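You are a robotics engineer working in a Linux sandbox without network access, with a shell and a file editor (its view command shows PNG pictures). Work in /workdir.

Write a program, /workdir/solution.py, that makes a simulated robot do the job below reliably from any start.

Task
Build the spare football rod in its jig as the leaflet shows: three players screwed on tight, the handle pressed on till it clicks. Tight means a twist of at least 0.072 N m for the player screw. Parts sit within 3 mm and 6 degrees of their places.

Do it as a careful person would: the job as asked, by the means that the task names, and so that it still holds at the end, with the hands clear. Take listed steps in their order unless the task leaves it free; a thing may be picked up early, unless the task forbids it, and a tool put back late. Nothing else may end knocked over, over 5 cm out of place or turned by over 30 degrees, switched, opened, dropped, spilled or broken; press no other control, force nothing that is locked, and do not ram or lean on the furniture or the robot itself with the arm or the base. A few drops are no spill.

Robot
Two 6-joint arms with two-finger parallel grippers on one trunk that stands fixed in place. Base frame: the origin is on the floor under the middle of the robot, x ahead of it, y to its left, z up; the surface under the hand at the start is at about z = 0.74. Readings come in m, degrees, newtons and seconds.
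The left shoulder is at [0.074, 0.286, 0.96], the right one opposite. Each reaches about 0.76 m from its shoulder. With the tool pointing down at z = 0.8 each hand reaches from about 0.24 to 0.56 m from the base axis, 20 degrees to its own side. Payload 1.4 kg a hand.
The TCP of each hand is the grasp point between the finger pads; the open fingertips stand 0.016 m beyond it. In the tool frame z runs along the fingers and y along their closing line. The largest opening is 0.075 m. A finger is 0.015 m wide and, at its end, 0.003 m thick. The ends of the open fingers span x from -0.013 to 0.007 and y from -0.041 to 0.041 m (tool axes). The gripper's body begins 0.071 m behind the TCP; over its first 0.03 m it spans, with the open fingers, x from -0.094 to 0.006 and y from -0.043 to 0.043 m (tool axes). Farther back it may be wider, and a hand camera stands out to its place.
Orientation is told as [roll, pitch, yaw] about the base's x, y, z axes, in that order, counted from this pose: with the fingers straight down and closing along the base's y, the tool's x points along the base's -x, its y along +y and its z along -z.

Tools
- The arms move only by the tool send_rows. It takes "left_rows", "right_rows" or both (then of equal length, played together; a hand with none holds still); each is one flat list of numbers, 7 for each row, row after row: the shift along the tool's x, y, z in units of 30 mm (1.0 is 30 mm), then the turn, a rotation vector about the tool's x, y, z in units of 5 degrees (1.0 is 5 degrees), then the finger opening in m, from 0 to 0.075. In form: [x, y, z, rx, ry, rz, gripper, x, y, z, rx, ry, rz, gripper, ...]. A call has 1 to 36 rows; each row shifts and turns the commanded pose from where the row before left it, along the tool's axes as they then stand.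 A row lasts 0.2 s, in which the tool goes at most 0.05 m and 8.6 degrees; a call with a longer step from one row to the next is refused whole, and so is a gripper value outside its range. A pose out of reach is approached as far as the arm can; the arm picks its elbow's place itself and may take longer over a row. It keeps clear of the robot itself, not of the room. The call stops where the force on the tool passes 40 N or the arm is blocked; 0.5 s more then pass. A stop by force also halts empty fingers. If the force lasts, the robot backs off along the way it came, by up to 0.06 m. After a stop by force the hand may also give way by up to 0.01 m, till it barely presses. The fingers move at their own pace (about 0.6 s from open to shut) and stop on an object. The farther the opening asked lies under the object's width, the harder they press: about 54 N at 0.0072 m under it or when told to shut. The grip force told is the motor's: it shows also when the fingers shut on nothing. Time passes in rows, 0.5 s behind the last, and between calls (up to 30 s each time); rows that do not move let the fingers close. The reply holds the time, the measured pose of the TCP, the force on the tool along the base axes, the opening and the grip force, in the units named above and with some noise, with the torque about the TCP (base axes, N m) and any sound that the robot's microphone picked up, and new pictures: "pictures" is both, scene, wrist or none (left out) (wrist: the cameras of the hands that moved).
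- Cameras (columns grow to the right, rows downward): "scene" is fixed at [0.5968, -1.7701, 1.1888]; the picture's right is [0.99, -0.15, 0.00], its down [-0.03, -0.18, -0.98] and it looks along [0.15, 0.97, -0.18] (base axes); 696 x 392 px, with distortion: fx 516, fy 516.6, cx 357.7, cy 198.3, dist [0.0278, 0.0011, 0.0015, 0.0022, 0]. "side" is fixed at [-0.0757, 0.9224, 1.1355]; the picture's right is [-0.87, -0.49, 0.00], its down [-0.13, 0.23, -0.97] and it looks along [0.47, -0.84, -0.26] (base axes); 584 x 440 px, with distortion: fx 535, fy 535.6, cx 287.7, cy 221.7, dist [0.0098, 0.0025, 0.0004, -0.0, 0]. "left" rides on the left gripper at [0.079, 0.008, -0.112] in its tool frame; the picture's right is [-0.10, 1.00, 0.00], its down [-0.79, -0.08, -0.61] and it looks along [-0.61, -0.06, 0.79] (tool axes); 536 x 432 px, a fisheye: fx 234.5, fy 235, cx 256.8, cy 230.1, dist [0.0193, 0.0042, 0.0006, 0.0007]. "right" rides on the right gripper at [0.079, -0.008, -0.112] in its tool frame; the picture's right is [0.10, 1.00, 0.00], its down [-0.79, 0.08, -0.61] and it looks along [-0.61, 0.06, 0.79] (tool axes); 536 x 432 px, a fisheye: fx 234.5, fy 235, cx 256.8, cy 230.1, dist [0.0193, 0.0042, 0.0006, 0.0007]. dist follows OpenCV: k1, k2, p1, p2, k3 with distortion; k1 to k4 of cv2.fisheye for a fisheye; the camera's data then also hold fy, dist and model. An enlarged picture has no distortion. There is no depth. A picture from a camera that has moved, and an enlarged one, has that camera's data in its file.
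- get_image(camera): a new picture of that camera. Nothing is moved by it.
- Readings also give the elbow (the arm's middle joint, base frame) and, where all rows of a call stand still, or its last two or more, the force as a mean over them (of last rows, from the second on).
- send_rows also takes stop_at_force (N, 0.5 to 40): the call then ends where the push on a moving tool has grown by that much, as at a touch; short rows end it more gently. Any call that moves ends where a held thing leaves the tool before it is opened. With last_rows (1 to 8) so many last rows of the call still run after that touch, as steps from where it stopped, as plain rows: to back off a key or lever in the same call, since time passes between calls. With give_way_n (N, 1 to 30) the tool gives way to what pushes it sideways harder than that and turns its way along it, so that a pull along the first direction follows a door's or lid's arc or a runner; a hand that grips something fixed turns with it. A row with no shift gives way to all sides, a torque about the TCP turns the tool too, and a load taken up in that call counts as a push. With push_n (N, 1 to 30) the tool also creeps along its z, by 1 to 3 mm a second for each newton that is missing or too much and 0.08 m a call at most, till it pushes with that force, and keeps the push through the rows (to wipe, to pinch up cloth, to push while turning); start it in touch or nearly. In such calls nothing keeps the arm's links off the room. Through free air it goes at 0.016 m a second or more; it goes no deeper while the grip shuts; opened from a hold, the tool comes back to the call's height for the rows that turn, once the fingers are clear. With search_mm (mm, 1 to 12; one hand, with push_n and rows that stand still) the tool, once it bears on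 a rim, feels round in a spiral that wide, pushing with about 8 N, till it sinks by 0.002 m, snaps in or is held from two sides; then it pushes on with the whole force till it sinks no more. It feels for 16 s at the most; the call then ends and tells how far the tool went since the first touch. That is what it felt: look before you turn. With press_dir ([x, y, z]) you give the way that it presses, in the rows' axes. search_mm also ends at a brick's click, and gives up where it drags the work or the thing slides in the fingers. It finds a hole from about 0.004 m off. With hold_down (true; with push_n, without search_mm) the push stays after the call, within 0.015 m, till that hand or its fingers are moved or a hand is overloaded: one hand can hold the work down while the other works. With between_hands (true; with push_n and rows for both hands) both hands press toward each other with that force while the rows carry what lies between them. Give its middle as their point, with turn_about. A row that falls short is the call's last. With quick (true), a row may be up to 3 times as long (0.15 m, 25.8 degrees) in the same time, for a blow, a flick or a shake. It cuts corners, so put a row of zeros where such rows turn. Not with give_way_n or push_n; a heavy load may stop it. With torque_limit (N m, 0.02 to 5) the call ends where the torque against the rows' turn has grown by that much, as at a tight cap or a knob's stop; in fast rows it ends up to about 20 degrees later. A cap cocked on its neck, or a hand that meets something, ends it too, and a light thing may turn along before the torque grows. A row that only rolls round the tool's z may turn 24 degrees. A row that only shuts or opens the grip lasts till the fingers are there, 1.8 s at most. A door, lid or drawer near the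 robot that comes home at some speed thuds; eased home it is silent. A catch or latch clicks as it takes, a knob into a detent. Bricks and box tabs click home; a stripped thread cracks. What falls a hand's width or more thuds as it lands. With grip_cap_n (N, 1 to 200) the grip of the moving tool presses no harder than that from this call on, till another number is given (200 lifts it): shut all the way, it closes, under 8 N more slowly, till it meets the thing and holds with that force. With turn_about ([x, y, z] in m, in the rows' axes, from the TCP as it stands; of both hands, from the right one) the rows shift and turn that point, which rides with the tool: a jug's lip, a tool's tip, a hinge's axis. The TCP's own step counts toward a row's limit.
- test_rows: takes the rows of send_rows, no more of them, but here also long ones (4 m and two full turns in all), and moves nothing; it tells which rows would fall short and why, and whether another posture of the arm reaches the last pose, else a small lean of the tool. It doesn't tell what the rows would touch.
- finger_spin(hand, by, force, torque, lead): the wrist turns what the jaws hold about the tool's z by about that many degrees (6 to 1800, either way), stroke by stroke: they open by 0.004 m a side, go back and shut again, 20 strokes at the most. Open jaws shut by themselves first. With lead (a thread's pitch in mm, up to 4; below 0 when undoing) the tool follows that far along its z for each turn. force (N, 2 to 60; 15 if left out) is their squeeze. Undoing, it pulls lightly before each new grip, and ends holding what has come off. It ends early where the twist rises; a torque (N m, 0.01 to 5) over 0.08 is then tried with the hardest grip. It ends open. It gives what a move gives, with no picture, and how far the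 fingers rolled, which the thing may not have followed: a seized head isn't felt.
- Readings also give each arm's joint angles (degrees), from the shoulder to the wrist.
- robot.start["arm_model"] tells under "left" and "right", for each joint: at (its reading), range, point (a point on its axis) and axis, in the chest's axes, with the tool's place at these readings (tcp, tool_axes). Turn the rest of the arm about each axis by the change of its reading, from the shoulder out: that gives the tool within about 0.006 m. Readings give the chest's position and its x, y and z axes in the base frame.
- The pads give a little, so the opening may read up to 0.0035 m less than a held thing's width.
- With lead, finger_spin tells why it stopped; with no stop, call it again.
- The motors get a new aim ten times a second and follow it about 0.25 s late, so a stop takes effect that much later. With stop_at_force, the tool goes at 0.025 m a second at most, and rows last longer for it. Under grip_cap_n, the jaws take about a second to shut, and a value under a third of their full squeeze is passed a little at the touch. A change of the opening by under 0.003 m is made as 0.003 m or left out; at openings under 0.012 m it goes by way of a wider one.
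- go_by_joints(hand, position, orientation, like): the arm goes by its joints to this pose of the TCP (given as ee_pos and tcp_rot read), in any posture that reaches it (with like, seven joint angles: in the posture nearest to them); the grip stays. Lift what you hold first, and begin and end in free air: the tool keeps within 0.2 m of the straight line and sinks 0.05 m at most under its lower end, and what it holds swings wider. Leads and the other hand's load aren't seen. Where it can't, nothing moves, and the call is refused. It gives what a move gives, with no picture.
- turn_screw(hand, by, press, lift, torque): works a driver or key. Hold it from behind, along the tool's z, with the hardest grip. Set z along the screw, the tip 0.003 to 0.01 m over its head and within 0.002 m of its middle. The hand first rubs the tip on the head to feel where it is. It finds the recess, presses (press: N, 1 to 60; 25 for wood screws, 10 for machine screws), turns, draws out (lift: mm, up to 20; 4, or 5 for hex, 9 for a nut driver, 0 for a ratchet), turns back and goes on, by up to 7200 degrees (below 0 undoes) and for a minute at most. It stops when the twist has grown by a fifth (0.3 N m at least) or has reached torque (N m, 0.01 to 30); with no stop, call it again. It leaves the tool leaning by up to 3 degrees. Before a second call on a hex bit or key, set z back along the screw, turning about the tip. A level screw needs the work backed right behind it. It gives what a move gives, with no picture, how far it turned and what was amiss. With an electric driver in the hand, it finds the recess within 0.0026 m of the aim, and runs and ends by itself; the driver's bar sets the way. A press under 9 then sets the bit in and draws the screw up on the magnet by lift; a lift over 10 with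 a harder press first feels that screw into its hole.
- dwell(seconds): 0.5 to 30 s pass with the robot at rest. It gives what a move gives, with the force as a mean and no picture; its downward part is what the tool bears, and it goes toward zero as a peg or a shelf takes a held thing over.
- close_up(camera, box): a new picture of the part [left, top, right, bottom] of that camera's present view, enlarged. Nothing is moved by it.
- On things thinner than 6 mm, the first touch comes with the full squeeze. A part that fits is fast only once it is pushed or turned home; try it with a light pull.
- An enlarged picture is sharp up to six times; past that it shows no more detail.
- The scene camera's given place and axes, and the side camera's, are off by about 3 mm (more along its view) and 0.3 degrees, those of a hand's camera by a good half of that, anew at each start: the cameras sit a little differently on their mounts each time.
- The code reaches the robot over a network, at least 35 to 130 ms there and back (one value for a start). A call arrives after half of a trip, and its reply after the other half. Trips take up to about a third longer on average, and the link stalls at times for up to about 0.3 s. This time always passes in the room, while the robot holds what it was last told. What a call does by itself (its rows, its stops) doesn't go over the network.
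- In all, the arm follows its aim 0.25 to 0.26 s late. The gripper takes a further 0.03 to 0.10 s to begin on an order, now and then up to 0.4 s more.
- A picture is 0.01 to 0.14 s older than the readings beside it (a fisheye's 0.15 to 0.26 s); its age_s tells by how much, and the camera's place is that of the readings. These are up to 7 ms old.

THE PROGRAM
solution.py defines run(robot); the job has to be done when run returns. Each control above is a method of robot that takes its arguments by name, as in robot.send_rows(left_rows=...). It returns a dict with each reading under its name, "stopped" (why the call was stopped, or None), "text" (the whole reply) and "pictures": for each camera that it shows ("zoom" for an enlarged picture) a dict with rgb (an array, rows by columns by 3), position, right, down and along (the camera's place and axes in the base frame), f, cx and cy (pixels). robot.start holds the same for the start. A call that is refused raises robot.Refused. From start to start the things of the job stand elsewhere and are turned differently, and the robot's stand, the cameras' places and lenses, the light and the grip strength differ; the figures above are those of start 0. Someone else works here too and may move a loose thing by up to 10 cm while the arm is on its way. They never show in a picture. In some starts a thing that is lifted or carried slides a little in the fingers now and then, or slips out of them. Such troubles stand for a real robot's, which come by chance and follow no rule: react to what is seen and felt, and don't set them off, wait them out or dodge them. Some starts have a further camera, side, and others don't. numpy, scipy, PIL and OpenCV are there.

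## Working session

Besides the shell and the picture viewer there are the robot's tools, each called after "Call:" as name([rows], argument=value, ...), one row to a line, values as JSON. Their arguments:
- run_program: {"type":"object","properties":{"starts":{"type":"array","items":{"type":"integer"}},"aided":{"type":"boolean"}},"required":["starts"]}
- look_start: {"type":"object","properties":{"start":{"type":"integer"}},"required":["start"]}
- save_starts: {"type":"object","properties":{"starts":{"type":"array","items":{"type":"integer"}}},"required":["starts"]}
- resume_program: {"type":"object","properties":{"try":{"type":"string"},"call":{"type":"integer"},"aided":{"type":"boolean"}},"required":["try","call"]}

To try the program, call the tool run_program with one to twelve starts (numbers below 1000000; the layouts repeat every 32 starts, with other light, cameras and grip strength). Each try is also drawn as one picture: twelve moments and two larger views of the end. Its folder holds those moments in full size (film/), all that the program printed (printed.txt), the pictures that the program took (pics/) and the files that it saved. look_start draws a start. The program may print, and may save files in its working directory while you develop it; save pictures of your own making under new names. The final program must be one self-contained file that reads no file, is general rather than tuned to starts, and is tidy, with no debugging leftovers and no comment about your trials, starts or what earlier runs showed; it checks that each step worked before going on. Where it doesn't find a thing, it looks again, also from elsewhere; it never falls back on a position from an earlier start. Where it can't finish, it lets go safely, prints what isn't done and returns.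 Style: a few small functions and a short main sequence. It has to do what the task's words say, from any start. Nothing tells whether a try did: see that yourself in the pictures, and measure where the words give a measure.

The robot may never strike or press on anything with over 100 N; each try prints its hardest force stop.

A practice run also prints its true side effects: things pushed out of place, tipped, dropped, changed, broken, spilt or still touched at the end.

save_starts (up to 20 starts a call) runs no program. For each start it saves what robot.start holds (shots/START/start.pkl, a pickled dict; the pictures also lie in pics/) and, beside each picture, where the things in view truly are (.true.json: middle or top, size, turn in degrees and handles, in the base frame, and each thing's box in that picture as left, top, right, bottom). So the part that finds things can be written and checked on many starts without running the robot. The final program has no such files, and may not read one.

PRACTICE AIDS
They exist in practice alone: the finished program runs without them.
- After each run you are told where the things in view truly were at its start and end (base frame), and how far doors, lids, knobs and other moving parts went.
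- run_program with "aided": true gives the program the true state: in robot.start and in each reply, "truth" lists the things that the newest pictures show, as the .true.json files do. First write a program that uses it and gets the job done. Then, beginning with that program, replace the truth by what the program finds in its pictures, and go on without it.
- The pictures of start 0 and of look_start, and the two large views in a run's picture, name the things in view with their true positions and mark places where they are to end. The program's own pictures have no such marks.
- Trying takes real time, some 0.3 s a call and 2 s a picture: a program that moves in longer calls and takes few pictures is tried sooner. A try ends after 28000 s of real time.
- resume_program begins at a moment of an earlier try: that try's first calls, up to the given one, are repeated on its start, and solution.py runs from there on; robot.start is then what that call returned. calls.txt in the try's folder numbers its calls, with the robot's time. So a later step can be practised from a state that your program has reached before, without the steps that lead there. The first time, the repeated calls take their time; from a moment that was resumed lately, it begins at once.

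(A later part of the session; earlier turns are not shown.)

```bash
cd /workdir && cat src/e_*.py src/g_*.py
```

```text
# ---------------------------------------------------------------- the bench and the ways over it

ABOVE, LEFT, RIGHT, NEARSIDE = (0, -15), (-70, 20), (70, 20), (0, 25)


class Thing:
    def __init__(self, shape, T):
        self.shape, self.T, self.placed, self.troubles, self.shunned = shape, T, False, 0, []

    def __iter__(self):
        return iter((self.shape, self.T))

    def boxes(self):
        return [apply(self.T, list(itertools.product(*solid.T))) for solid in self.shape.solids]

    def skin(self):
        return np.vstack([grid(*solid, 0.012) for solid in self.shape.solids])


class Relief:
    """How high things stand over each mm of the table, with three widths of margin."""
    CORNER, SIZE = np.array([-0.45, -0.85]), np.array([900, 1700])

    def __init__(self, things):
        top = np.full(self.SIZE, TABLE - 1.5 * MM, np.float32)
        for box in sorted((box for thing in things for box in thing.boxes()), key=lambda box: box[:, 2].max()):
            cv2.fillConvexPoly(top, cv2.convexHull(self.cell(box)[:, ::-1].astype(np.int32)), box[:, 2].max())
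        self.tight, self.easy, self.wide = (cv2.dilate(top, np.ones((n, n), np.uint8)) for n in (2, 7, 25))
        self.wide += 6 * MM

    def cell(self, points):
        return np.clip((points[..., :2] - self.CORNER) / MM + 0.5, 0, self.SIZE - 1).astype(int)

    def room(self, heights, points):
        """How far each set of points stays above the things."""
        cell = self.cell(points)
        return (points[..., 2] - heights[cell[..., 0], cell[..., 1]]).min(-1)

    def admits(self, arm, q, opening, heights, load=None, margin=0):
        """Whether the arm is in reach and clear at each of these readings; the fingertips and their load keep over `heights`."""
        fine = arm.reaches(q)
        tool, chain = arm.at(q[fine]), frames(q[fine] + arm.error[OFFSET])
        forearm = np.linspace(chain[2][..., :3, 3], chain[3][..., :3, 3], 8, axis=-2) + arm.error[BASE] - 0.05 * Z
        opening, margin = (np.broadcast_to(value, fine.shape)[fine] for value in (opening, margin))
        parts = [(over, finger(side, opening[:, None, None], part)) for over, part in ((heights, BLADE), (self.wide, SHANK)) for side in (1, -1)]
        parts += [(self.wide, WRIST)] + ([] if load is None else [(heights, load)])
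        room = [self.room(over, apply(tool, part)) for over, part in parts] + [self.room(self.wide, forearm)]
        fine[fine] = np.min(room, 0) > margin
        return fine


class Bench:
    """The two arms and all that is known to be on the table."""

    def __init__(self, robot):
        self.arms = [Arm(robot, 'left'), Arm(robot, 'right')]
        self.things, self.done, self.busy, self.surveys = [], set(), None, 0
        self.sides, self.rng = [ABOVE, RIGHT, LEFT, NEARSIDE], np.random.default_rng(0)
        self.jig, self.unseen = self.add(JIG, np.eye(4)), self.add(UNSEEN, shift(z=TABLE))

    def add(self, shape, T):
        self.things.append(Thing(shape, T))
        return self.things[-1]

    def all(self, shape):
        return [thing for thing in self.things if thing.shape is shape]

    def loose(self, shape):
        return [thing for thing in self.all(shape) if not thing.placed]

    def lacks(self, shape):
        return len(self.all(shape)) < (3 if shape in (BACK, FRONT, SCREW) else 1)

    def but(self, *skip):
        return [thing for thing in self.things if thing not in skip]

    def travel(self, arm, *goals):
        """Takes the arm to the first of these readings to which there is a clear way; the other arm makes room."""
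        for other in self.arms:
            if other is not arm and not other.parked:
                self.park(other)
        self.route(arm, goals)
        arm.parked = False

    def park(self, arm):
        self.route(arm, [np.array([55 * arm.side, 0, 105, 75, 0, 0.0])])
        arm.parked = True

    def route(self, arm, goals):
        relief, up = Relief(self.but(arm.held)), np.array([0, -1, 0, 0.5, 0, 0])
        load = apply(arm.hold, arm.held.skin()) if arm.held else None
        for goal, size in itertools.product(goals, (0, 2, 4, 7, 11, 16, 24, 34)):
            detours = size * (up + 0.45 * self.rng.normal(size=(24, 2, 6)) * (np.arange(24) > 0)[:, None, None])
            for detour in detours[:1 if size == 0 else None]:
                corners = [arm.q, *(detour + [arm.q, goal]), goal]
                way = np.vstack([np.linspace(a, b, int(np.abs((b - a) / STRIDE).max()) + 2)[1:] for a, b in zip(corners, corners[1:])])
                out = np.minimum(*(apart(forward(way), forward(q))[0] for q in (arm.q, goal)))
                middle, margin = out > 0.02, np.clip(0.4 * (out - 0.03), 0, 0.022)
                if (relief.admits(arm, way[middle], arm.width, relief.wide, load, margin[middle]).all()
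                        and relief.admits(arm, way[:-1][~middle[:-1]][1:], arm.width, relief.tight, load).all()):
                    with contextlib.suppress(OutOfReach):
                        return arm.follow(np.vstack([way[1:-1:2], goal]))
                    break
        raise Trouble('no clear way was found')

    def fix(self, arm, view):
        return arm.fix(view, self.but(self.jig, self.unseen))

    def look_at(self, point, distance, radius, side=ABOVE, arms=None):
        """An enlarged view round a point, from as near as an arm gets to that `side`: the hand's yaw and tilt."""
        relief, best = Relief(self.things), []
        for arm in arms or self.arms:
            bearing = np.degrees(np.arctan2(*(point - arm.error[BASE])[1::-1]))
            yaw, tilt = (a.ravel() for a in np.meshgrid(np.arange(-90, 91, 15.0), np.arange(-20, 51, 5.0)))
            hands = hand_at(np.zeros(3), bearing + yaw, tilt)
            sight = apply(hands, CAMERA + np.linspace(0, distance, 60)[:, None] * unit((-0.27, 0, 1)))
            hands, sight = pose(p=point - sight[:, -1]) @ hands, sight + point - sight[:, -1:]
            q = arm.joints(hands)
            cost = np.abs(tilt - side[1]) + 0.15 * np.abs(yaw - side[0]) + 8 * arm.parked
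            hidden = relief.room(relief.wide - 6 * MM, np.where(sight[..., 2:] > point[2] + 0.018, sight, sight[:, :1]))
            cost += np.clip(-hidden / MM * 3, 0, 30) + 1000 * ~(relief.admits(arm, q, arm.width, relief.wide) & (spare(q) > 4))
            best.append((cost.min(), q[np.argsort(cost)[:min(8, np.sum(cost < 1000))]], arm))
        cost, q, arm = min(best, key=lambda b: b[0])
        if cost > 1000:
            raise Trouble('no arm can look there')
        self.travel(arm, *q)
        view = arm.look(round_about(point, radius))
        self.fix(arm, view)
        return view


# ---------------------------------------------------------------- taking things and putting them down

HOVER = 30 * MM


class Grips:
    """Ways to hold a thing: the tool's `poses` in the thing's frame, the same once the jaws have `shut`, the `widths`
    between the pads, the `openings` on the way in and what each `costs`. Only the `fine` ones serve to build with."""

    def __init__(self, shape, *families):
        low, high = np.swapaxes(shape.solids, 0, 1) + [[[-MM]], [[MM]]]
        rows = [row for row in itertools.chain(*families)
                for points in [apply(row[0], np.vstack([finger(side, row[3], BLADE) for side in (1, -1)]))[:, None]]
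                if not ((points > low) & (points < high)).all(-1).any()]
        self.poses, self.shut, self.widths, self.openings, self.costs, self.fine = map(np.array, zip(*rows))


def flat_grips(x, low, width, yaws, skews, tilts, leans, fine):
    """Grips across a thing at x that keep the fingertips over the height `low`."""
    for yaw, skew, tilt, lean, gap in itertools.product(yaws, skews, tilts, leans, (16, 8)):
        sine, cosine = np.abs(np.sin(np.radians([skew, tilt, lean]))), np.cos(np.radians(skew))
        opening = (width + gap + 16 * sine[0]) / cosine + 12 * sine[2]
        tip = np.array([x, 0, low + 6 * sine[1] + opening / 2 * sine[2]]) * MM
        cost = abs(tilt - tilts[0]) / 10 + abs(lean) / 3 + abs(skew) / 5 + (gap < 10) * 2 + (not fine) * 2
        yield hand_at(tip, yaw + skew, tilt, lean), hand_at(tip, yaw, tilt, lean), width * MM, min(opening, 75) * MM, cost, fine


def half_grips(shape, low, tips, *more):
    tilts, skews = (5, -20, -10, 0, 10, 15, 20, 25, 30, 35, 40, 45), (0, 15, -15, 30, -30)
    return Grips(shape, flat_grips(-17, tips, 30, (0, 180), (0,), tilts, (0,), True),
                 flat_grips(-16, low + 2, 30, (0, 180), skews, tilts, (0, 10, -10), False),
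                 flat_grips(-50, low + 1.5, 15.7, (0, 180), skews, tilts, (0, 10, -10), False),
                 *(flat_grips(*family, (90, -90), (0,), tilts, (0,), False) for family in more))


def rod_grips():
    for tilt, lean, depth in itertools.product((0, -10, 10, 20), range(-50, 51, 5), (8, 6.5, 5)):
        T = hand_at(-36 * MM * X, 180, tilt, lean) @ shift(z=depth * MM)
        yield T, T, 16 * MM, 24 * MM, abs(lean) / 15 + abs(tilt) / 10 - depth / 2 + 4, True


def handle_grips():
    tilts = (0, -10, 10, 20, 30)
    return Grips(HANDLE, *(flat_grips(x, -9, 31, (180,), (0,), (20, 15, 25, 10), (0,), True) for x in (18, 8)),
                 *(flat_grips(x, -9, 31, (0, 180), (0, 15, -15), tilts, (0,), False) for x in (0, -25, 25)))


def screw_grips():
    """To build with, a screw is held by its head with the hand leaning far back, so that it can be stood upright."""
    flat = inv(lying(4.8, 4.35)) @ shift(z=TABLE)
    for tilt, gap in itertools.product((-35, -32, -38, -28), (12, 7)):
        T = flat @ hand_at(3.5 * MM * X, 180, tilt) @ shift(x=6 * MM)
        yield T, T, 9 * MM, (9 + gap) * MM, abs(tilt + 35) / 3 + (gap < 10) * 2, True
    tilts = (0, -20, -10, 10, 20, 25, 30, 35, 40, 45)
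    for family in ((2, 0, 9, (0, 180), (0, 15, -15, 30, -30), tilts, (0, 10, -10)), (15.5, 0, 31, (90, -90), (0,), tilts, (0,))):
        for T, _, *rest in flat_grips(*family, False):
            corner = np.sign(T[2, 0]) * 5 * MM * (abs(T[2, 0]) > 0.25)
            T = flat @ pose(p=corner * unit(T[:3, 0] * (1, 1, 0))) @ T
            yield (T, T, *rest)


GRIPS = {BACK: half_grips(BACK, -14, -6, (22, -6, 28)), FRONT: half_grips(FRONT, 0, 5, (-2.5, 11, 39)),
         RESTING_ROD: Grips(RESTING_ROD, rod_grips()), SCREW: Grips(SCREW, screw_grips()), HANDLE: handle_grips()}
GRIPS[ROD] = GRIPS[RESTING_ROD]


def strain(arm, relief, tools, openings):
    """What it costs an arm to come down to each of these poses; infinite where it cannot."""
    q, above = arm.joints(tools), arm.joints(pose(p=HOVER * upward(tools)) @ tools)
    openings = np.broadcast_to(openings, tools.shape[:-2])
    cost = np.maximum(12 - np.minimum(spare(q), spare(above)), 0) / 2
    fine = (cost < 4.5) & arm.reaches(above)
    fine[fine] = relief.admits(arm, q[fine], openings[fine], relief.tight)
    cost[fine] += 5 * ~relief.admits(arm, q[fine], openings[fine], relief.easy)
    return np.where(fine, cost, np.inf)


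def free_places(thing, relief):
    """Places on the table, at any heading, where the thing would lie well clear of all else."""
    x, y, yaw = np.meshgrid(np.arange(NEAR[0] + 0.03, 0.1, 0.025), np.arange(NEAR[1] + 0.1, FAR[1] - 0.08, 0.03), np.arange(0, 360, 30.0))
    places = (shift(x, y) @ turn(Z, yaw) @ LOOKS[thing.shape][0]).reshape(-1, 4, 4)
    points = apply(places, thing.skin()[::5]) * (1, 1, 0) + (TABLE + 7 * MM) * Z
    clear = np.all([relief.room(relief.wide, points + step) > 0 for step in round_about(0, 0.008)], 0)
    return places[clear & (points[..., 0].min(-1) > NEAR[0] + 0.012)]


def plan(bench, thing, goals, later=()):
    """Chooses a thing's next move: to one of its goals, or else to a place on the table from which it can be taken
    to one. `later` are things that will be in the way by then. Gives the cost, arm, grip, place and whether it is a goal."""
    grips, now, then = GRIPS[thing.shape], Relief(bench.but(thing)), Relief(bench.but(thing) + list(later))
    arms, fine = bench.arms, np.flatnonzero(grips.fine)
    costs = grips.costs + 2 * thing.troubles * bench.rng.random(len(grips.costs))
    failed = sum(12 * (apart(thing.T @ grips.poses, tool)[1] < 18) for tool in thing.shunned)
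    take = np.array([strain(arm, now, thing.T @ grips.poses, grips.openings) + costs + failed for arm in arms])
    give = np.full(take.shape + (len(goals),), np.inf)
    for k, arm in enumerate(arms):
        give[k, fine] = strain(arm, then, goals @ grips.poses[fine, None], grips.openings[fine, None])
    direct = take[..., None] + give + (np.inf if later else 0)
    k, n, goal = np.unravel_index(direct.argmin(), direct.shape)
    best = direct.min(), arms[k], n, goals[goal], True
    if best[0] > 12 and thing.shape not in (ROD, RESTING_ROD):
        places = free_places(thing, then)
        way = 10 * (apart(places, thing.T)[0] + apart(places, goals[0])[0])
        places, way = places[np.argsort(way)[:900]], np.sort(way)[:900]
        legs = []
        for leg in (take, give.min(-1) + costs):
            pairs = [(k, n) for k in (0, 1) for n in np.argsort(leg[k])[:8] if np.isfinite(leg[k, n])]
            legs.append((pairs, np.array([strain(arms[k], then, places @ grips.shut[n], grips.openings[n]) + leg[k, n] for k, n in pairs])))
        (pairs, first), (_, second) = legs
        if len(first) and len(second):
            total = first + second.min(0) + way + 4
            pair, place = np.unravel_index(total.argmin(), total.shape)
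            if total.min() < best[0]:
                best = total.min(), arms[pairs[pair][0]], pairs[pair][1], places[place], False
    return best


def handiest(bench, shape, goals):
    """The loose thing of a kind that lies in the way at its goal, or else is the easiest to bring there.
    One that gave much trouble on the table is sought afresh."""
    bench.things = bench.but(*(thing for thing in bench.loose(shape) if thing.troubles > 2 and thing.T[2, 3] < -0.02))
    for look in (survey, find_on_board):
        if not bench.loose(shape):
            look(bench)
    if not bench.loose(shape):
        raise Trouble('the part was not found')
    away = {thing: apart(thing.T, goals[0])[0] for thing in bench.loose(shape)}
    return min(away, key=lambda thing: (away[thing] > 0.045, plan(bench, thing, goals)[0] + 10 * away[thing] + 3 * thing.troubles))


def is_there(bench, view, thing, radius, turned=180):
    """Finds a thing at or near its old place; one that lies on the jig may lie aslant."""
    doubts = [doubt((3, 3, 1.5), (1, 1, 3))] + [doubt((6, 10, 4), (6, 4, 6))] * bool(thing.T[2, 3] > -0.01)
    near = thing.shape is not SCREW and any(refine(bench, view, thing, unsure) for unsure in doubts)
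    return near or thing.shape in LOOKS and find_near(bench, view, thing, radius, turned)


def seek(bench, thing):
    """Looks where a thing lies now: at its old place, and round it from other sides."""
    before = thing.T
    for radius, side in ((0.02, ABOVE), (0.11, ABOVE), (0.11, RIGHT), (0.11, LEFT), (0.11, NEARSIDE)):
        middle = apply(thing.T, thing.skin().mean(0))
        view = bench.look_at(middle, 0.2 + radius, (0.05 if thing.shape is SCREW else 0.1) + radius / 2, side)
        if is_there(bench, view, thing, radius):
            if apart(before, thing.T)[0] > 0.02:
                thing.shunned = []
            for block in bench.all(SCREW_BLOCK) + bench.all(TOOL_BLOCK):
                if apart(block.T, thing.T)[0] < 0.15:
                    refine(bench, view, block, doubt((4, 4, 0.5), (0.2, 0.2, 0.5)))
            return find_bore(bench, thing) if thing.shape is HANDLE else None
    bench.things.remove(thing)
    raise Trouble('it is not where it was')


def around(thing):
    return np.vstack(thing.boxes())


def check_hold(bench, arm, points, unsure):
    """Sees how the held thing sits in the hand; gives the view."""
    view = arm.look(points)
    if not any(refine(bench, view, arm.held, unsure * size ** 2) for size in (1, 4)):
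        raise Trouble('it does not sit right in the hand')
    arm.hold = inv(arm.tool) @ arm.held.T
    return view


def sliding(arm):
    """How a thing may slide and turn between the pads."""
    between_pads = carried(shift(z=-0.01) @ arm.hold)
    return between_pads @ doubt((1.5, 0.5, 1.5), (1, 3, 1)) @ between_pads.T


def reach_for(bench, arm, thing, n):
    """Brings the open fingers round a thing, for its nth grip, looking twice on the way."""
    grips, small = GRIPS[thing.shape], thing.shape is SCREW
    grip, up = grips.poses[n], upward(thing.T @ grips.poses[n])
    bench.travel(arm, arm.joints(pose(p=HOVER * up) @ thing.T @ grip))
    arm.wide = grips.openings[n]
    arm.grip(arm.wide)
    for lift in (16 * MM, 0):
        view = arm.look(around(thing), 20)
        hidden = small and view.without(bench.but(thing)).sees(view.project(around(thing))).mean() < 0.7
        if hidden:
            bench.fix(arm, view)
        elif not is_there(bench, view, thing, 0.012, 24):
            raise Trouble('it is not where it was')
        arm.land(pose(p=lift * up) @ thing.T @ grip, (3 if lift else 1.3) * MM, small and not lift)
    note('grip', arm, thing, grip)
    if apart(arm.tool, thing.T @ grip)[0] > 7 * MM:
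        raise Trouble('the hand does not get down to it')


def take(bench, arm, thing, n):
    """Shuts the hand on a thing that lies there, with its nth grip."""
    grips = GRIPS[thing.shape]
    grip, (under, over) = grips.poses[n], (3.7, 2) if grips.fine[n] else (6.5, 12)
    thing.shunned.append(thing.T @ grip)
    reach_for(bench, arm, thing, n)
    if thing.shape is SCREW:
        thing.T = shift(z=apply(arm.tool, TIP * Z)[2] - apply(thing.T @ grip, TIP * Z)[2]) @ thing.T
    off = untwist(inv(thing.T @ grip) @ arm.tool) * (1, 0, 1, 0, 1, 0)
    arm.grip(0)
    note('width', arm.width)
    if not -under * MM < arm.width - grips.widths[n] < over * MM:
        raise Trouble('the fingers did not shut on it')
    arm.held, arm.hold, thing.shunned = thing, inv(grips.shut[n] @ twist(off)), []
    arm.carry()


def lift(bench, arm):
    """Lifts the held thing off the table, drawing it out first if something stands over it."""
    relief, skin = Relief(bench.but(arm.held)), apply(arm.held.T, arm.held.skin())
    steps = np.vstack([np.zeros(3)] + [size * turn(Z, np.arange(0, 360, 45))[:, :3, 0] for size in (0.005, 0.01, 0.02)])
    aside = steps[np.argmax(relief.room(relief.easy, skin + steps[:, None] + 8 * MM * Z) > 0)]
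    if aside.any():
        arm.glide(pose(p=aside + MM * Z) @ arm.tool, step=0.003)
    arm.glide(shift(z=HOVER) @ arm.tool)


def let_go(arm, place=None):
    """Opens the hand and takes it clear; what it held then lies at `place`."""
    if place is not None:
        arm.held.T = place
    arm.held = None
    arm.send([arm.aim] * 3, arm.wide, load=np.zeros((2, 3)))
    if arm.tool[2, 3] < 0.045:
        arm.glide(pose(p=HOVER * upward(arm.tool)) @ arm.tool, step=0.006)


def lay(bench, arm, place):
    """Lays the held thing on the table."""
    bench.travel(arm, arm.joints(shift(z=HOVER) @ place @ inv(arm.hold)))
    arm.glide(shift(z=-1.5 * MM) @ place @ inv(arm.hold), step=0.004)
    let_go(arm, place)


def move(bench, thing, goals, later=()):
    """Takes a thing up. If the hand can then bring it to one of its goals, gives that arm and goal; else lays it handier."""
    seek(bench, thing)
    cost, arm, n, place, direct = plan(bench, thing, goals, later)
    if np.isinf(cost):
        raise Trouble('no grip was found for it')
    note('plan', arm, thing, n, place, direct, cost)
    take(bench, arm, thing, n)
    lift(bench, arm)
    return (arm, place) if direct else lay(bench, arm, place)


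def fetch(bench, shape, goals):
    """Brings a loose thing of a kind into a hand that can take it to one of its goals; gives that arm and goal."""
    thing = bench.busy = handiest(bench, shape, goals)
    for _ in range(5):
        taken = move(bench, thing, goals)
        if taken:
            return taken
    raise Trouble('it could not be taken')


def free_hands(bench):
    """Lays down what a hand still holds, and takes the hands clear."""
    for arm in bench.arms:
        thing = arm.held
        if thing and arm.width < 2 * MM:
            let_go(arm, shift(*thing.T[:2, 3]) @ turn(Z, heading(thing.T)) @ LOOKS.get(thing.shape, [np.eye(4)])[0])
        elif thing and thing.shape is ROD:
            lay(bench, arm, bench.all(ROD_REST)[0].T)
        elif thing:
            if thing.T[2, 3] < 0.05:
                lift(bench, arm)
            relief = Relief(bench.but(thing))
            places = free_places(thing, relief)
            lay(bench, arm, places[np.argmin(strain(arm, relief, places @ inv(arm.hold), arm.wide) + 20 * apart(places, thing.T)[0])])
        elif not arm.parked:
            let_go(arm)
```

```bash
cd /workdir && cat src/h_*.py src/i_*.py
```

```text
# ---------------------------------------------------------------- the halves and the rod

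def astray(arm, half, goal):
    """How far a half's corners lie from their places; what the camera tells along its line of sight counts for less."""
    corners = np.array([(-70, 0, 0), (10, 15, 0), (10, -15, 0)]) * MM
    off, ray = apply(half.T, corners) - apply(goal, corners), unit(apply(goal, corners) - apply(arm.tool, CAMERA))
    return np.linalg.norm(off - 0.65 * ray * (off * ray).sum(1, keepdims=True), axis=1).max()


def is_seated(arm, half, goal, tolerance):
    return astray(arm, half, goal) < tolerance and np.degrees(np.arccos(min(half.T[2, 2], 1))) < 1.7


def nest_view(y):
    return round_about((-0.02, y, BOARD), 0.06)


def seat(bench, arm, goal):
    """Sets a held half down on its place again and again, each time with a better aim, till it sinks in."""
    half, miss = arm.held, np.zeros(6)
    bench.travel(arm, arm.joints(shift(z=HOVER) @ goal @ inv(arm.hold)))
    for n in range(17):
        bench.fix(arm, check_hold(bench, arm, np.vstack([around(half), nest_view(goal[1, 3])]), sliding(arm)))
        note('seen', n, mm(inv(goal) @ half.T), 'astray %.1f' % (astray(arm, half, goal) * 1000))
        if is_seated(arm, half, goal, (1.5 + 0.04 * n) * MM):
            return
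        aim = goal @ twist(-miss * FLAT) @ shift(z=(10 if n == 0 else max(-4 - n, -10)) * MM)
        miss += max(0.6 / (1 + n / 2), 0.3) * (arm.peck(aim, arm.hold, 23 * MM * Z) - miss)
    raise Trouble('it did not go in')


def place_half(bench, shape, y):
    arm, goal = fetch(bench, shape, shift(y=y)[None])
    half = arm.held
    seat(bench, arm, goal)
    let_go(arm, goal)
    view = arm.look(np.vstack([around(half), nest_view(y)]))
    bench.fix(arm, view)
    found = refine(bench, view, half, doubt(2, 2))
    note('END', mm(inv(goal) @ half.T), 'astray %.1f' % (astray(arm, half, goal) * 1000))
    if not found or not is_seated(arm, half, goal, 2.2 * MM):
        raise Trouble('it does not lie in its nest')
    half.T, half.placed = goal, True


def clear_way(bench):
    """Moves the parts that lie where the rod's end will stand over them."""
    rod = Thing(ROD, ROD_HOME)
    relief = Relief([rod])
    for shape, goals in ((FRONT, shift(y=np.array(NESTS))), (SCREW, screw_goals(NESTS[2])), (HANDLE, handle_goals())):
        for thing in bench.loose(shape):
            points = apply(thing.T, thing.skin())
            if relief.room(relief.wide, points + round_about(0, 0.012)[:, None] + 0.015 * Z).min() < -0.01:
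                bench.busy = thing
                move(bench, thing, goals, [rod])


def take_rod(bench, rod, goal):
    """Takes the rod from its rest, or from where it lies; gives the arm."""
    if not refine(bench, bench.look_at(apply(rod.T, -0.23 * X), 0.22, 0.1), rod, doubt((5, 7, 1), (0.2, 0.2, 1))):
        raise Trouble('the rod is not where it was')
    cost, arm, n, *_ = plan(bench, rod, goal[None])
    if np.isinf(cost):
        raise Trouble('no grip was found for it')
    note('plan', arm, rod, n, goal, True, cost)
    take(bench, arm, rod, n)
    if rod.shape is RESTING_ROD:
        rod.shape = ROD
        bench.add(ROD_REST, rod.T)
    return arm


def lower_rod(bench, arm, goal):
    """Brings the held rod over the grooves, corrects its aim a few times and sets it down."""
    miss = np.zeros(6)
    for place in (shift(z=0.038 - arm.held.T[2, 3]) @ arm.held.T, shift(z=0.038) @ goal):
        arm.glide(place @ inv(arm.hold), step=0.008)
    for n, height in enumerate((16, 12, 12, -1)):
        hold = arm.hold
        with contextlib.suppress(Trouble):
            bench.fix(arm, check_hold(bench, arm, nest_view(0), sliding(arm)))
        note('hold', mm(inv(hold) @ arm.hold))
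        arm.hold = hold @ shift(x=(inv(hold) @ arm.hold)[0, 3])
        miss += 0.8 / (1 + n / 2) * (arm.peck(goal @ twist(-miss) @ shift(z=height * MM), arm.hold, 20 * MM * Z) - miss)
        note('peck', n, mm(inv(goal) @ arm.held.T), 'miss', (miss * 1000)[:3].round(1))


def lay_rod(bench):
    """Lays the rod in the grooves, a little short of the stop, and slides it home."""
    rod, goal = (bench.all(RESTING_ROD) + bench.all(ROD))[0], shift(y=-6 * MM) @ ROD_HOME
    arm = take_rod(bench, rod, goal)
    middle = apply(arm.hold, -30 * MM * X)
    arm.send([arm.aim] * 3, load=np.array([4.2 * Z, middle]))
    lower_rod(bench, arm, goal)
    for force, y in (((0, 0, -2), -6), ((0, 4, -1), -1), ((0, 10, -1), 2), ((0, 2, -1), 0.5)):
        arm.send([arm.joints(shift(y=y * MM) @ ROD_HOME @ inv(arm.hold))] * 5, load=np.array([force, middle]))
        note('push', force, mm(inv(ROD_HOME) @ rod.T))
    let_go(arm, ROD_HOME)
    found = refine(bench, bench.look_at(NESTS[1] * Y, 0.16, 0.06), rod, doubt((2, 0.3, 0.3), (4, 0.05, 0.05)))
    note('END', mm(inv(ROD_HOME) @ rod.T))
    if not found or abs(rod.T[1, 3]) > 1.2 * MM or apart(rod.T, ROD_HOME)[1] > 12:
        raise Trouble('its holes do not stand over the nests')
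    rod.T, rod.placed = ROD_HOME, True


# ---------------------------------------------------------------- the screws

FACE = 14 * MM


def screw_goals(y):
    """A screw that stands with its tip at the mouth of a player's hole, turned this way and that."""
    return shift(y=y, z=FACE + 31 * MM) @ turn(Z, np.arange(120, 241, 15.0)) @ turn(Y, 90)


def player_seen(bench, view, y, screw):
    """Where a player shows in the view, as against its nest. A front that has been pushed off its place has to be set again."""
    front = min(bench.all(FRONT), key=lambda front: apart(front.T, shift(y=y))[0])
    T, share, _ = fit(view, FRONT, shift(y=y), doubt((1, 1 if screw.placed else 6, 0.5), (0.5, 0.5, 1)), [screw])
    note('refine', view, front, T, share)
    if not screw.placed and (share < 0.4 or abs(T[1, 3] - y) > 5 * MM):
        front.T, front.placed = T, False
        bench.done.discard((place_half, FRONT, y))
        raise Trouble('the player is not in its nest')
    return T @ shift(y=-y)


def depth(arm, tip):
    return FACE - (arm.tool @ tip)[2, 3]


def sink(arm, tip, y):
    """Presses a screw that stands in a front's hole on through the rod. The front is loose on the rod:
    the screw draws it to and fro till their holes line up. Says whether it went through."""
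    over = shift(y=y - (arm.tool @ tip)[1, 3], z=depth(arm, tip) - 13 * MM) @ arm.tool
    for sway in (0, 3, -3, 6, -6, 9, -9):
        arm.glide(shift(y=sway * MM) @ over, step=0.002)
        note('sway', sway, mm(shift(y=-y, z=-FACE) @ arm.tool @ tip))
        if depth(arm, tip) > 10 * MM:
            arm.glide(shift(z=-6 * MM) @ over, step=0.002)
            note('deep', mm(shift(y=-y, z=-FACE) @ arm.tool @ tip))
            break
    return depth(arm, tip) > 13 * MM


def enter(bench, arm, y, goal):
    """Sets a held screw's tip down by its hole again and again, each time with a better aim, till it sinks in."""
    screw, gripped, mouth, miss = arm.held, arm.hold, shift(y=y, z=FACE), np.zeros(6)
    bench.travel(arm, arm.joints(shift(z=0.015) @ goal @ inv(arm.hold)))
    for n in range(20):
        unsure = doubt((1.5, 0.7, 0.5), (0.1, 1, 2)) if n else doubt((1.5, 0.7, 1), (0.1, 4, 2))
        view = check_hold(bench, arm, np.vstack([around(Thing(FRONT, shift(y=y))), screw.T[:3, 3]]), unsure)
        if abs((inv(gripped) @ arm.hold)[0, 3]) > 4 * MM or apart(gripped, arm.hold)[1] > 18:
            raise Trouble('it has slid in the fingers')
        bench.fix(arm, view)
        off = player_seen(bench, view, y, screw)
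        point, eye = apply(inv(off), [apply(screw.T, 31 * MM * X), view.eye[:3, 3]])
        if n > 1 and abs(point[2] - FACE) < 3 * MM:
            point += (point - eye) * (FACE - point[2]) / (point - eye)[2]
        tip = pose((arm.hold @ inv(goal))[:3, :3], apply(inv(arm.tool), point))
        aim = mouth @ twist(-miss * FLAT) @ shift(*bench.rng.normal(size=2) * n * 0.06 * MM, z=(3 if n == 0 else -6) * MM)
        note('tip', ((point - mouth[:3, 3]) / MM).round(1), 'hold', place_text(arm.hold))
        miss += max(0.6 / (1 + n / 2), 0.3) * (arm.peck(aim, tip, 16 * MM * Z) - miss)
        note('peck', n, mm(inv(mouth) @ arm.tool @ tip), 'miss', (miss * 1000)[:3].round(1))
        if depth(arm, tip) > 3 * MM:
            if sink(arm, tip, y - (off @ mouth)[1, 3] + y):
                return
            arm.glide(shift(z=15 * MM) @ arm.tool, step=0.004)
    raise Trouble('it did not go in')


def head_height(bench, arm, screw, y):
    """Looks at an upright screw; gives how far its head stands over the player, or None if it does not show."""
    view = arm.look(np.vstack([around(Thing(FRONT, shift(y=y))), (0, y, 0.035)]))
    bench.fix(arm, view)
    off = player_seen(bench, view, y, screw)
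    others = [Thing(shape, off @ T) for shape, T in ((FRONT, shift(y=y)), (BACK, shift(y=y)), (ROD, ROD_HOME))]
    for higher in (0, 6, 12, -5):
        guess = off @ shift(z=higher * MM) @ screw.T
        seen, share, _ = fit(view, SCREW, guess, doubt((2, 0.15, 0.15), (0.1, 0.5, 0.5)), others)
        note('refine', view, screw, seen, share)
        if share > 0.55:
            screw.T = inv(off) @ guess @ shift(x=(inv(guess) @ seen)[0, 3])
            return screw.T[2, 3] - 4 * MM - FACE


def set_screw(bench, y):
    arm, goal = fetch(bench, SCREW, screw_goals(y))
    screw = arm.held
    enter(bench, arm, y, goal)
    let_go(arm, shift(y=y, z=FACE + 8.2 * MM) @ turn(Y, 90))
    screw.placed = True
    gap = head_height(bench, arm, screw, y)
    note('END gap', gap)
    if gap is None:
        screw.T, screw.placed = shift(y=y, z=BOARD - TABLE) @ LOOKS[SCREW][0], False
        raise Trouble('no screw stands in the hole')


def on_head(place, yaw, tilt):
    """The tool's pose with the lower corners of its fingertips at the middle of a screw's head."""
    return hand_at(place, yaw, tilt) @ shift(x=-np.minimum(tilt / 6, 3.5) * MM)


def plan_stroke(bench, place):
    """The arm, the tilt and the headings, clockwise, of the longest stroke that can be made round an upright screw."""
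    relief, yaws, best = Relief(bench.things), np.arange(150, -151, -5.0), []
    for arm, tilt in itertools.product(bench.arms, range(10, 41, 5)):
        q = np.array([arm.joints(on_head(place + z * Z, yaws, tilt)) for z in (3 * MM, 25 * MM)])
        fine = (relief.admits(arm, q, 20 * MM, relief.tight - 0.02) & (spare(q) > 9)).all(0)
        ends = np.flatnonzero(np.diff(np.r_[0, fine, 0])).reshape(-1, 2)
        best += [(min(b - a, 31) - tilt / 3, arm, tilt, yaws[a + max(b - a - 31, 0) // 2:b][:31]) for a, b in ends]
    if not best:
        raise Trouble('no hand can turn it')
    return max(best, key=lambda b: b[0])[1:]


def resists(arm, way, torque):
    """Turns what the hand holds along a way; says whether the twist reached the torque before its end."""
    try:
        arm.follow(arm.joints(way), torque_limit=torque)
    except Trouble as stop:
        if 'torque' not in str(stop):
            raise
        return True
    return False


def tighten(bench, y):
    """Turns a screw in by its head, stroke by stroke, till it lies on the player and has twice borne the twist."""
    screw, place = min(bench.all(SCREW), key=lambda screw: abs(screw.T[1, 3] - y)), np.array([0, y, FACE])
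    arm, tilt, yaws = plan_stroke(bench, place)
    bench.travel(arm, arm.joints(on_head(place + 0.025 * Z, yaws[0], tilt)))
    arm.wide = 20 * MM
    arm.grip(arm.wide)
    torque, borne, gap = 0.17, 0, screw.T[2, 3] - 4 * MM - FACE
    for _ in range(40):
        seen = head_height(bench, arm, screw, y)
        gap += 0 if seen is None else 0.6 * (seen - gap)
        screw.T[2, 3] = FACE + 4 * MM + gap
        head = place + max(gap - MM, MM) * Z
        arm.land(on_head(head, yaws[0], tilt), 1.2 * MM)
        arm.grip(0)
        gripped, down = 6 * MM < arm.width < 10 * MM, gap < MM
        tight = gripped and resists(arm, on_head(head, yaws[1:], tilt), float(np.clip(torque, 0.09, 0.14)))
        note('STROKE', arm.hand, tilt, yaws[0], yaws[-1], 'gap %.2f' % (gap * 1000), seen, arm.width, arm.reply[arm.hand + '_grip_force'], torque, tight, arm.heard)
        gap = max(gap - 0.3 * MM * (gripped and not tight), 0)
        borne += tight and down
        torque -= 0.01 * (gripped and down and not tight)
        if borne == 2:
            return let_go(arm)
        arm.grip(arm.wide)
        turned = yaws[:np.argmin(apart(on_head(head, yaws, tilt), arm.tool)[1]) + 1]
        arm.follow(arm.joints(on_head(head + 0.012 * Z, np.r_[turned[::-2], yaws[0]], tilt)))
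    raise Trouble('it did not get tight')


# ---------------------------------------------------------------- the handle

HANDLE_HOME, RUN, FLEX = shift(y=-335 * MM) @ turn(Z, 90), 45 * MM, 0.55 * MM


def handle_goals():
    """The handle just before the rod's end, on one or another of its flats."""
    return HANDLE_HOME @ shift(x=-RUN - 4 * MM) @ turn(X, np.array([0, 45, -45.0]))


def sight(bench, arm):
    """Sees how the handle sits in the hand and where the rod's end is; gives the view."""
    points = np.vstack([round_about(-0.275 * Y, 0.012), apply(arm.held.T, round_about(0.04 * X, 0.02))])
    view = check_hold(bench, arm, points, doubt((2, 0.5, 1.5), (1, 2, 1)))
    arm.fix(view, [arm.held], ROD_END)
    return view


def line_up(bench, arm, goal):
    miss = np.zeros(6)
    for n in range(10):
        sight(bench, arm)
        mouth = apply(inv(goal) @ arm.held.T, 0.05 * X)
        note('line', n, mm(inv(goal) @ arm.held.T), (mouth / MM).round(1), place_text(arm.hold))
        if n > 1 and np.linalg.norm(mouth[1:]) < 0.9 * MM:
            return
        miss += max(0.7 / (1 + n / 2), 0.3) * (arm.peck(goal @ twist(-miss), arm.hold, 20 * MM * Z) - miss)


def push(arm, home, along, force):
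    """Aims the held handle at a place along the rod, with a force; gives how far it has truly come."""
    aim = arm.joints(shift(z=0.5 * MM) @ home @ shift(x=along + FLEX * force) @ inv(arm.hold))
    arm.send(np.linspace(arm.aim, aim, 5)[1:], load=np.array([force * Y, arm.hold[:3, 3]]))
    note('PUSH', force, mm(inv(home) @ arm.held.T), arm.reply[arm.hand + '_force'], arm.heard)
    return (inv(home) @ arm.held.T)[0, 3] - FLEX * force


def slide_on(arm, home):
    """Pushes the handle along the rod, harder where it sticks, till it clicks; says whether it did."""
    along, force, arm.heard = -RUN - 4 * MM, 0, ''
    while force <= (8 if along < 10 * MM - RUN else 30):
        before, along = along, push(arm, home, min(along + 3 * MM, 2 * MM), force)
        if 'snap' in arm.heard:
            break
        force = force + 2 if along - before < 1.5 * MM else max(force - 2, 2)
    push(arm, home, along, 0)
    return 'snap' in arm.heard


def press_handle(bench):
    arm, goal = fetch(bench, HANDLE, handle_goals())
    handle, home = arm.held, goal @ shift(x=RUN + 4 * MM)
    bench.travel(arm, arm.joints(shift(z=0.02) @ goal @ inv(arm.hold)))
    if shows_bore(bench, sight(bench, arm), handle, handle.T) is False:
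        raise Trouble('its closed end faces the rod')
    for _ in range(4):
        line_up(bench, arm, goal)
        if slide_on(arm, home):
            sight(bench, arm)
            note('END', mm(inv(home) @ handle.T))
            handle.placed = True
            return let_go(arm, home)
        arm.glide(goal @ inv(arm.hold), step=0.004)
    raise Trouble('it did not click')


# ---------------------------------------------------------------- the job

PLAYERS = (('left', NESTS[0]), ('right', NESTS[2]), ('middle', NESTS[1]))
STEPS = {(calibrate,): 'finding the jig', (survey,): 'finding the parts',
         **{(place_half, BACK, y): 'the %s back half' % name for name, y in PLAYERS},
         (clear_way,): 'making way for the rod', (lay_rod,): 'the rod',
         **{(place_half, FRONT, y): 'the %s front half' % name for name, y in PLAYERS},
         **{(set_screw, y): 'setting the %s screw' % name for name, y in PLAYERS},
         **{(tighten, y): 'tightening the %s screw' % name for name, y in PLAYERS},
         (press_handle,): 'the handle'}


def attempt(bench, name, step, *arguments):
    """Tries a step; says whether it worked."""
    note('step', bench, name)
    try:
        step(bench, *arguments)
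    except Trouble as trouble:
        print('%s: %s' % (name, trouble))
        note('TROUBLE', name, trouble)
        return False
    return True


def withdraw(bench):
    free_hands(bench)
    for arm in bench.arms:
        bench.park(arm)


def work(bench):
    """Goes on with the first step that is not done, till all are done or one has failed too often; gives the rest."""
    failures = collections.Counter()
    while True:
        undone = [step for step in STEPS if step not in bench.done]
        if not undone or failures[undone[0]] == 8:
            return [STEPS[step] for step in undone]
        if attempt(bench, STEPS[undone[0]], *undone[0]):
            bench.done.add(undone[0])
            continue
        failures[undone[0]] += 1
        if bench.busy:
            bench.busy.troubles += 1
        any(attempt(bench, 'freeing the hands', free_hands) for _ in range(3))


def run(robot):
    bench = Bench(robot)
    undone = work(bench)
    any(attempt(bench, 'taking the hands clear', withdraw) for _ in range(3))
    print('Not done: %s.' % ', '.join(undone) if undone else 'The rod is built.')
```

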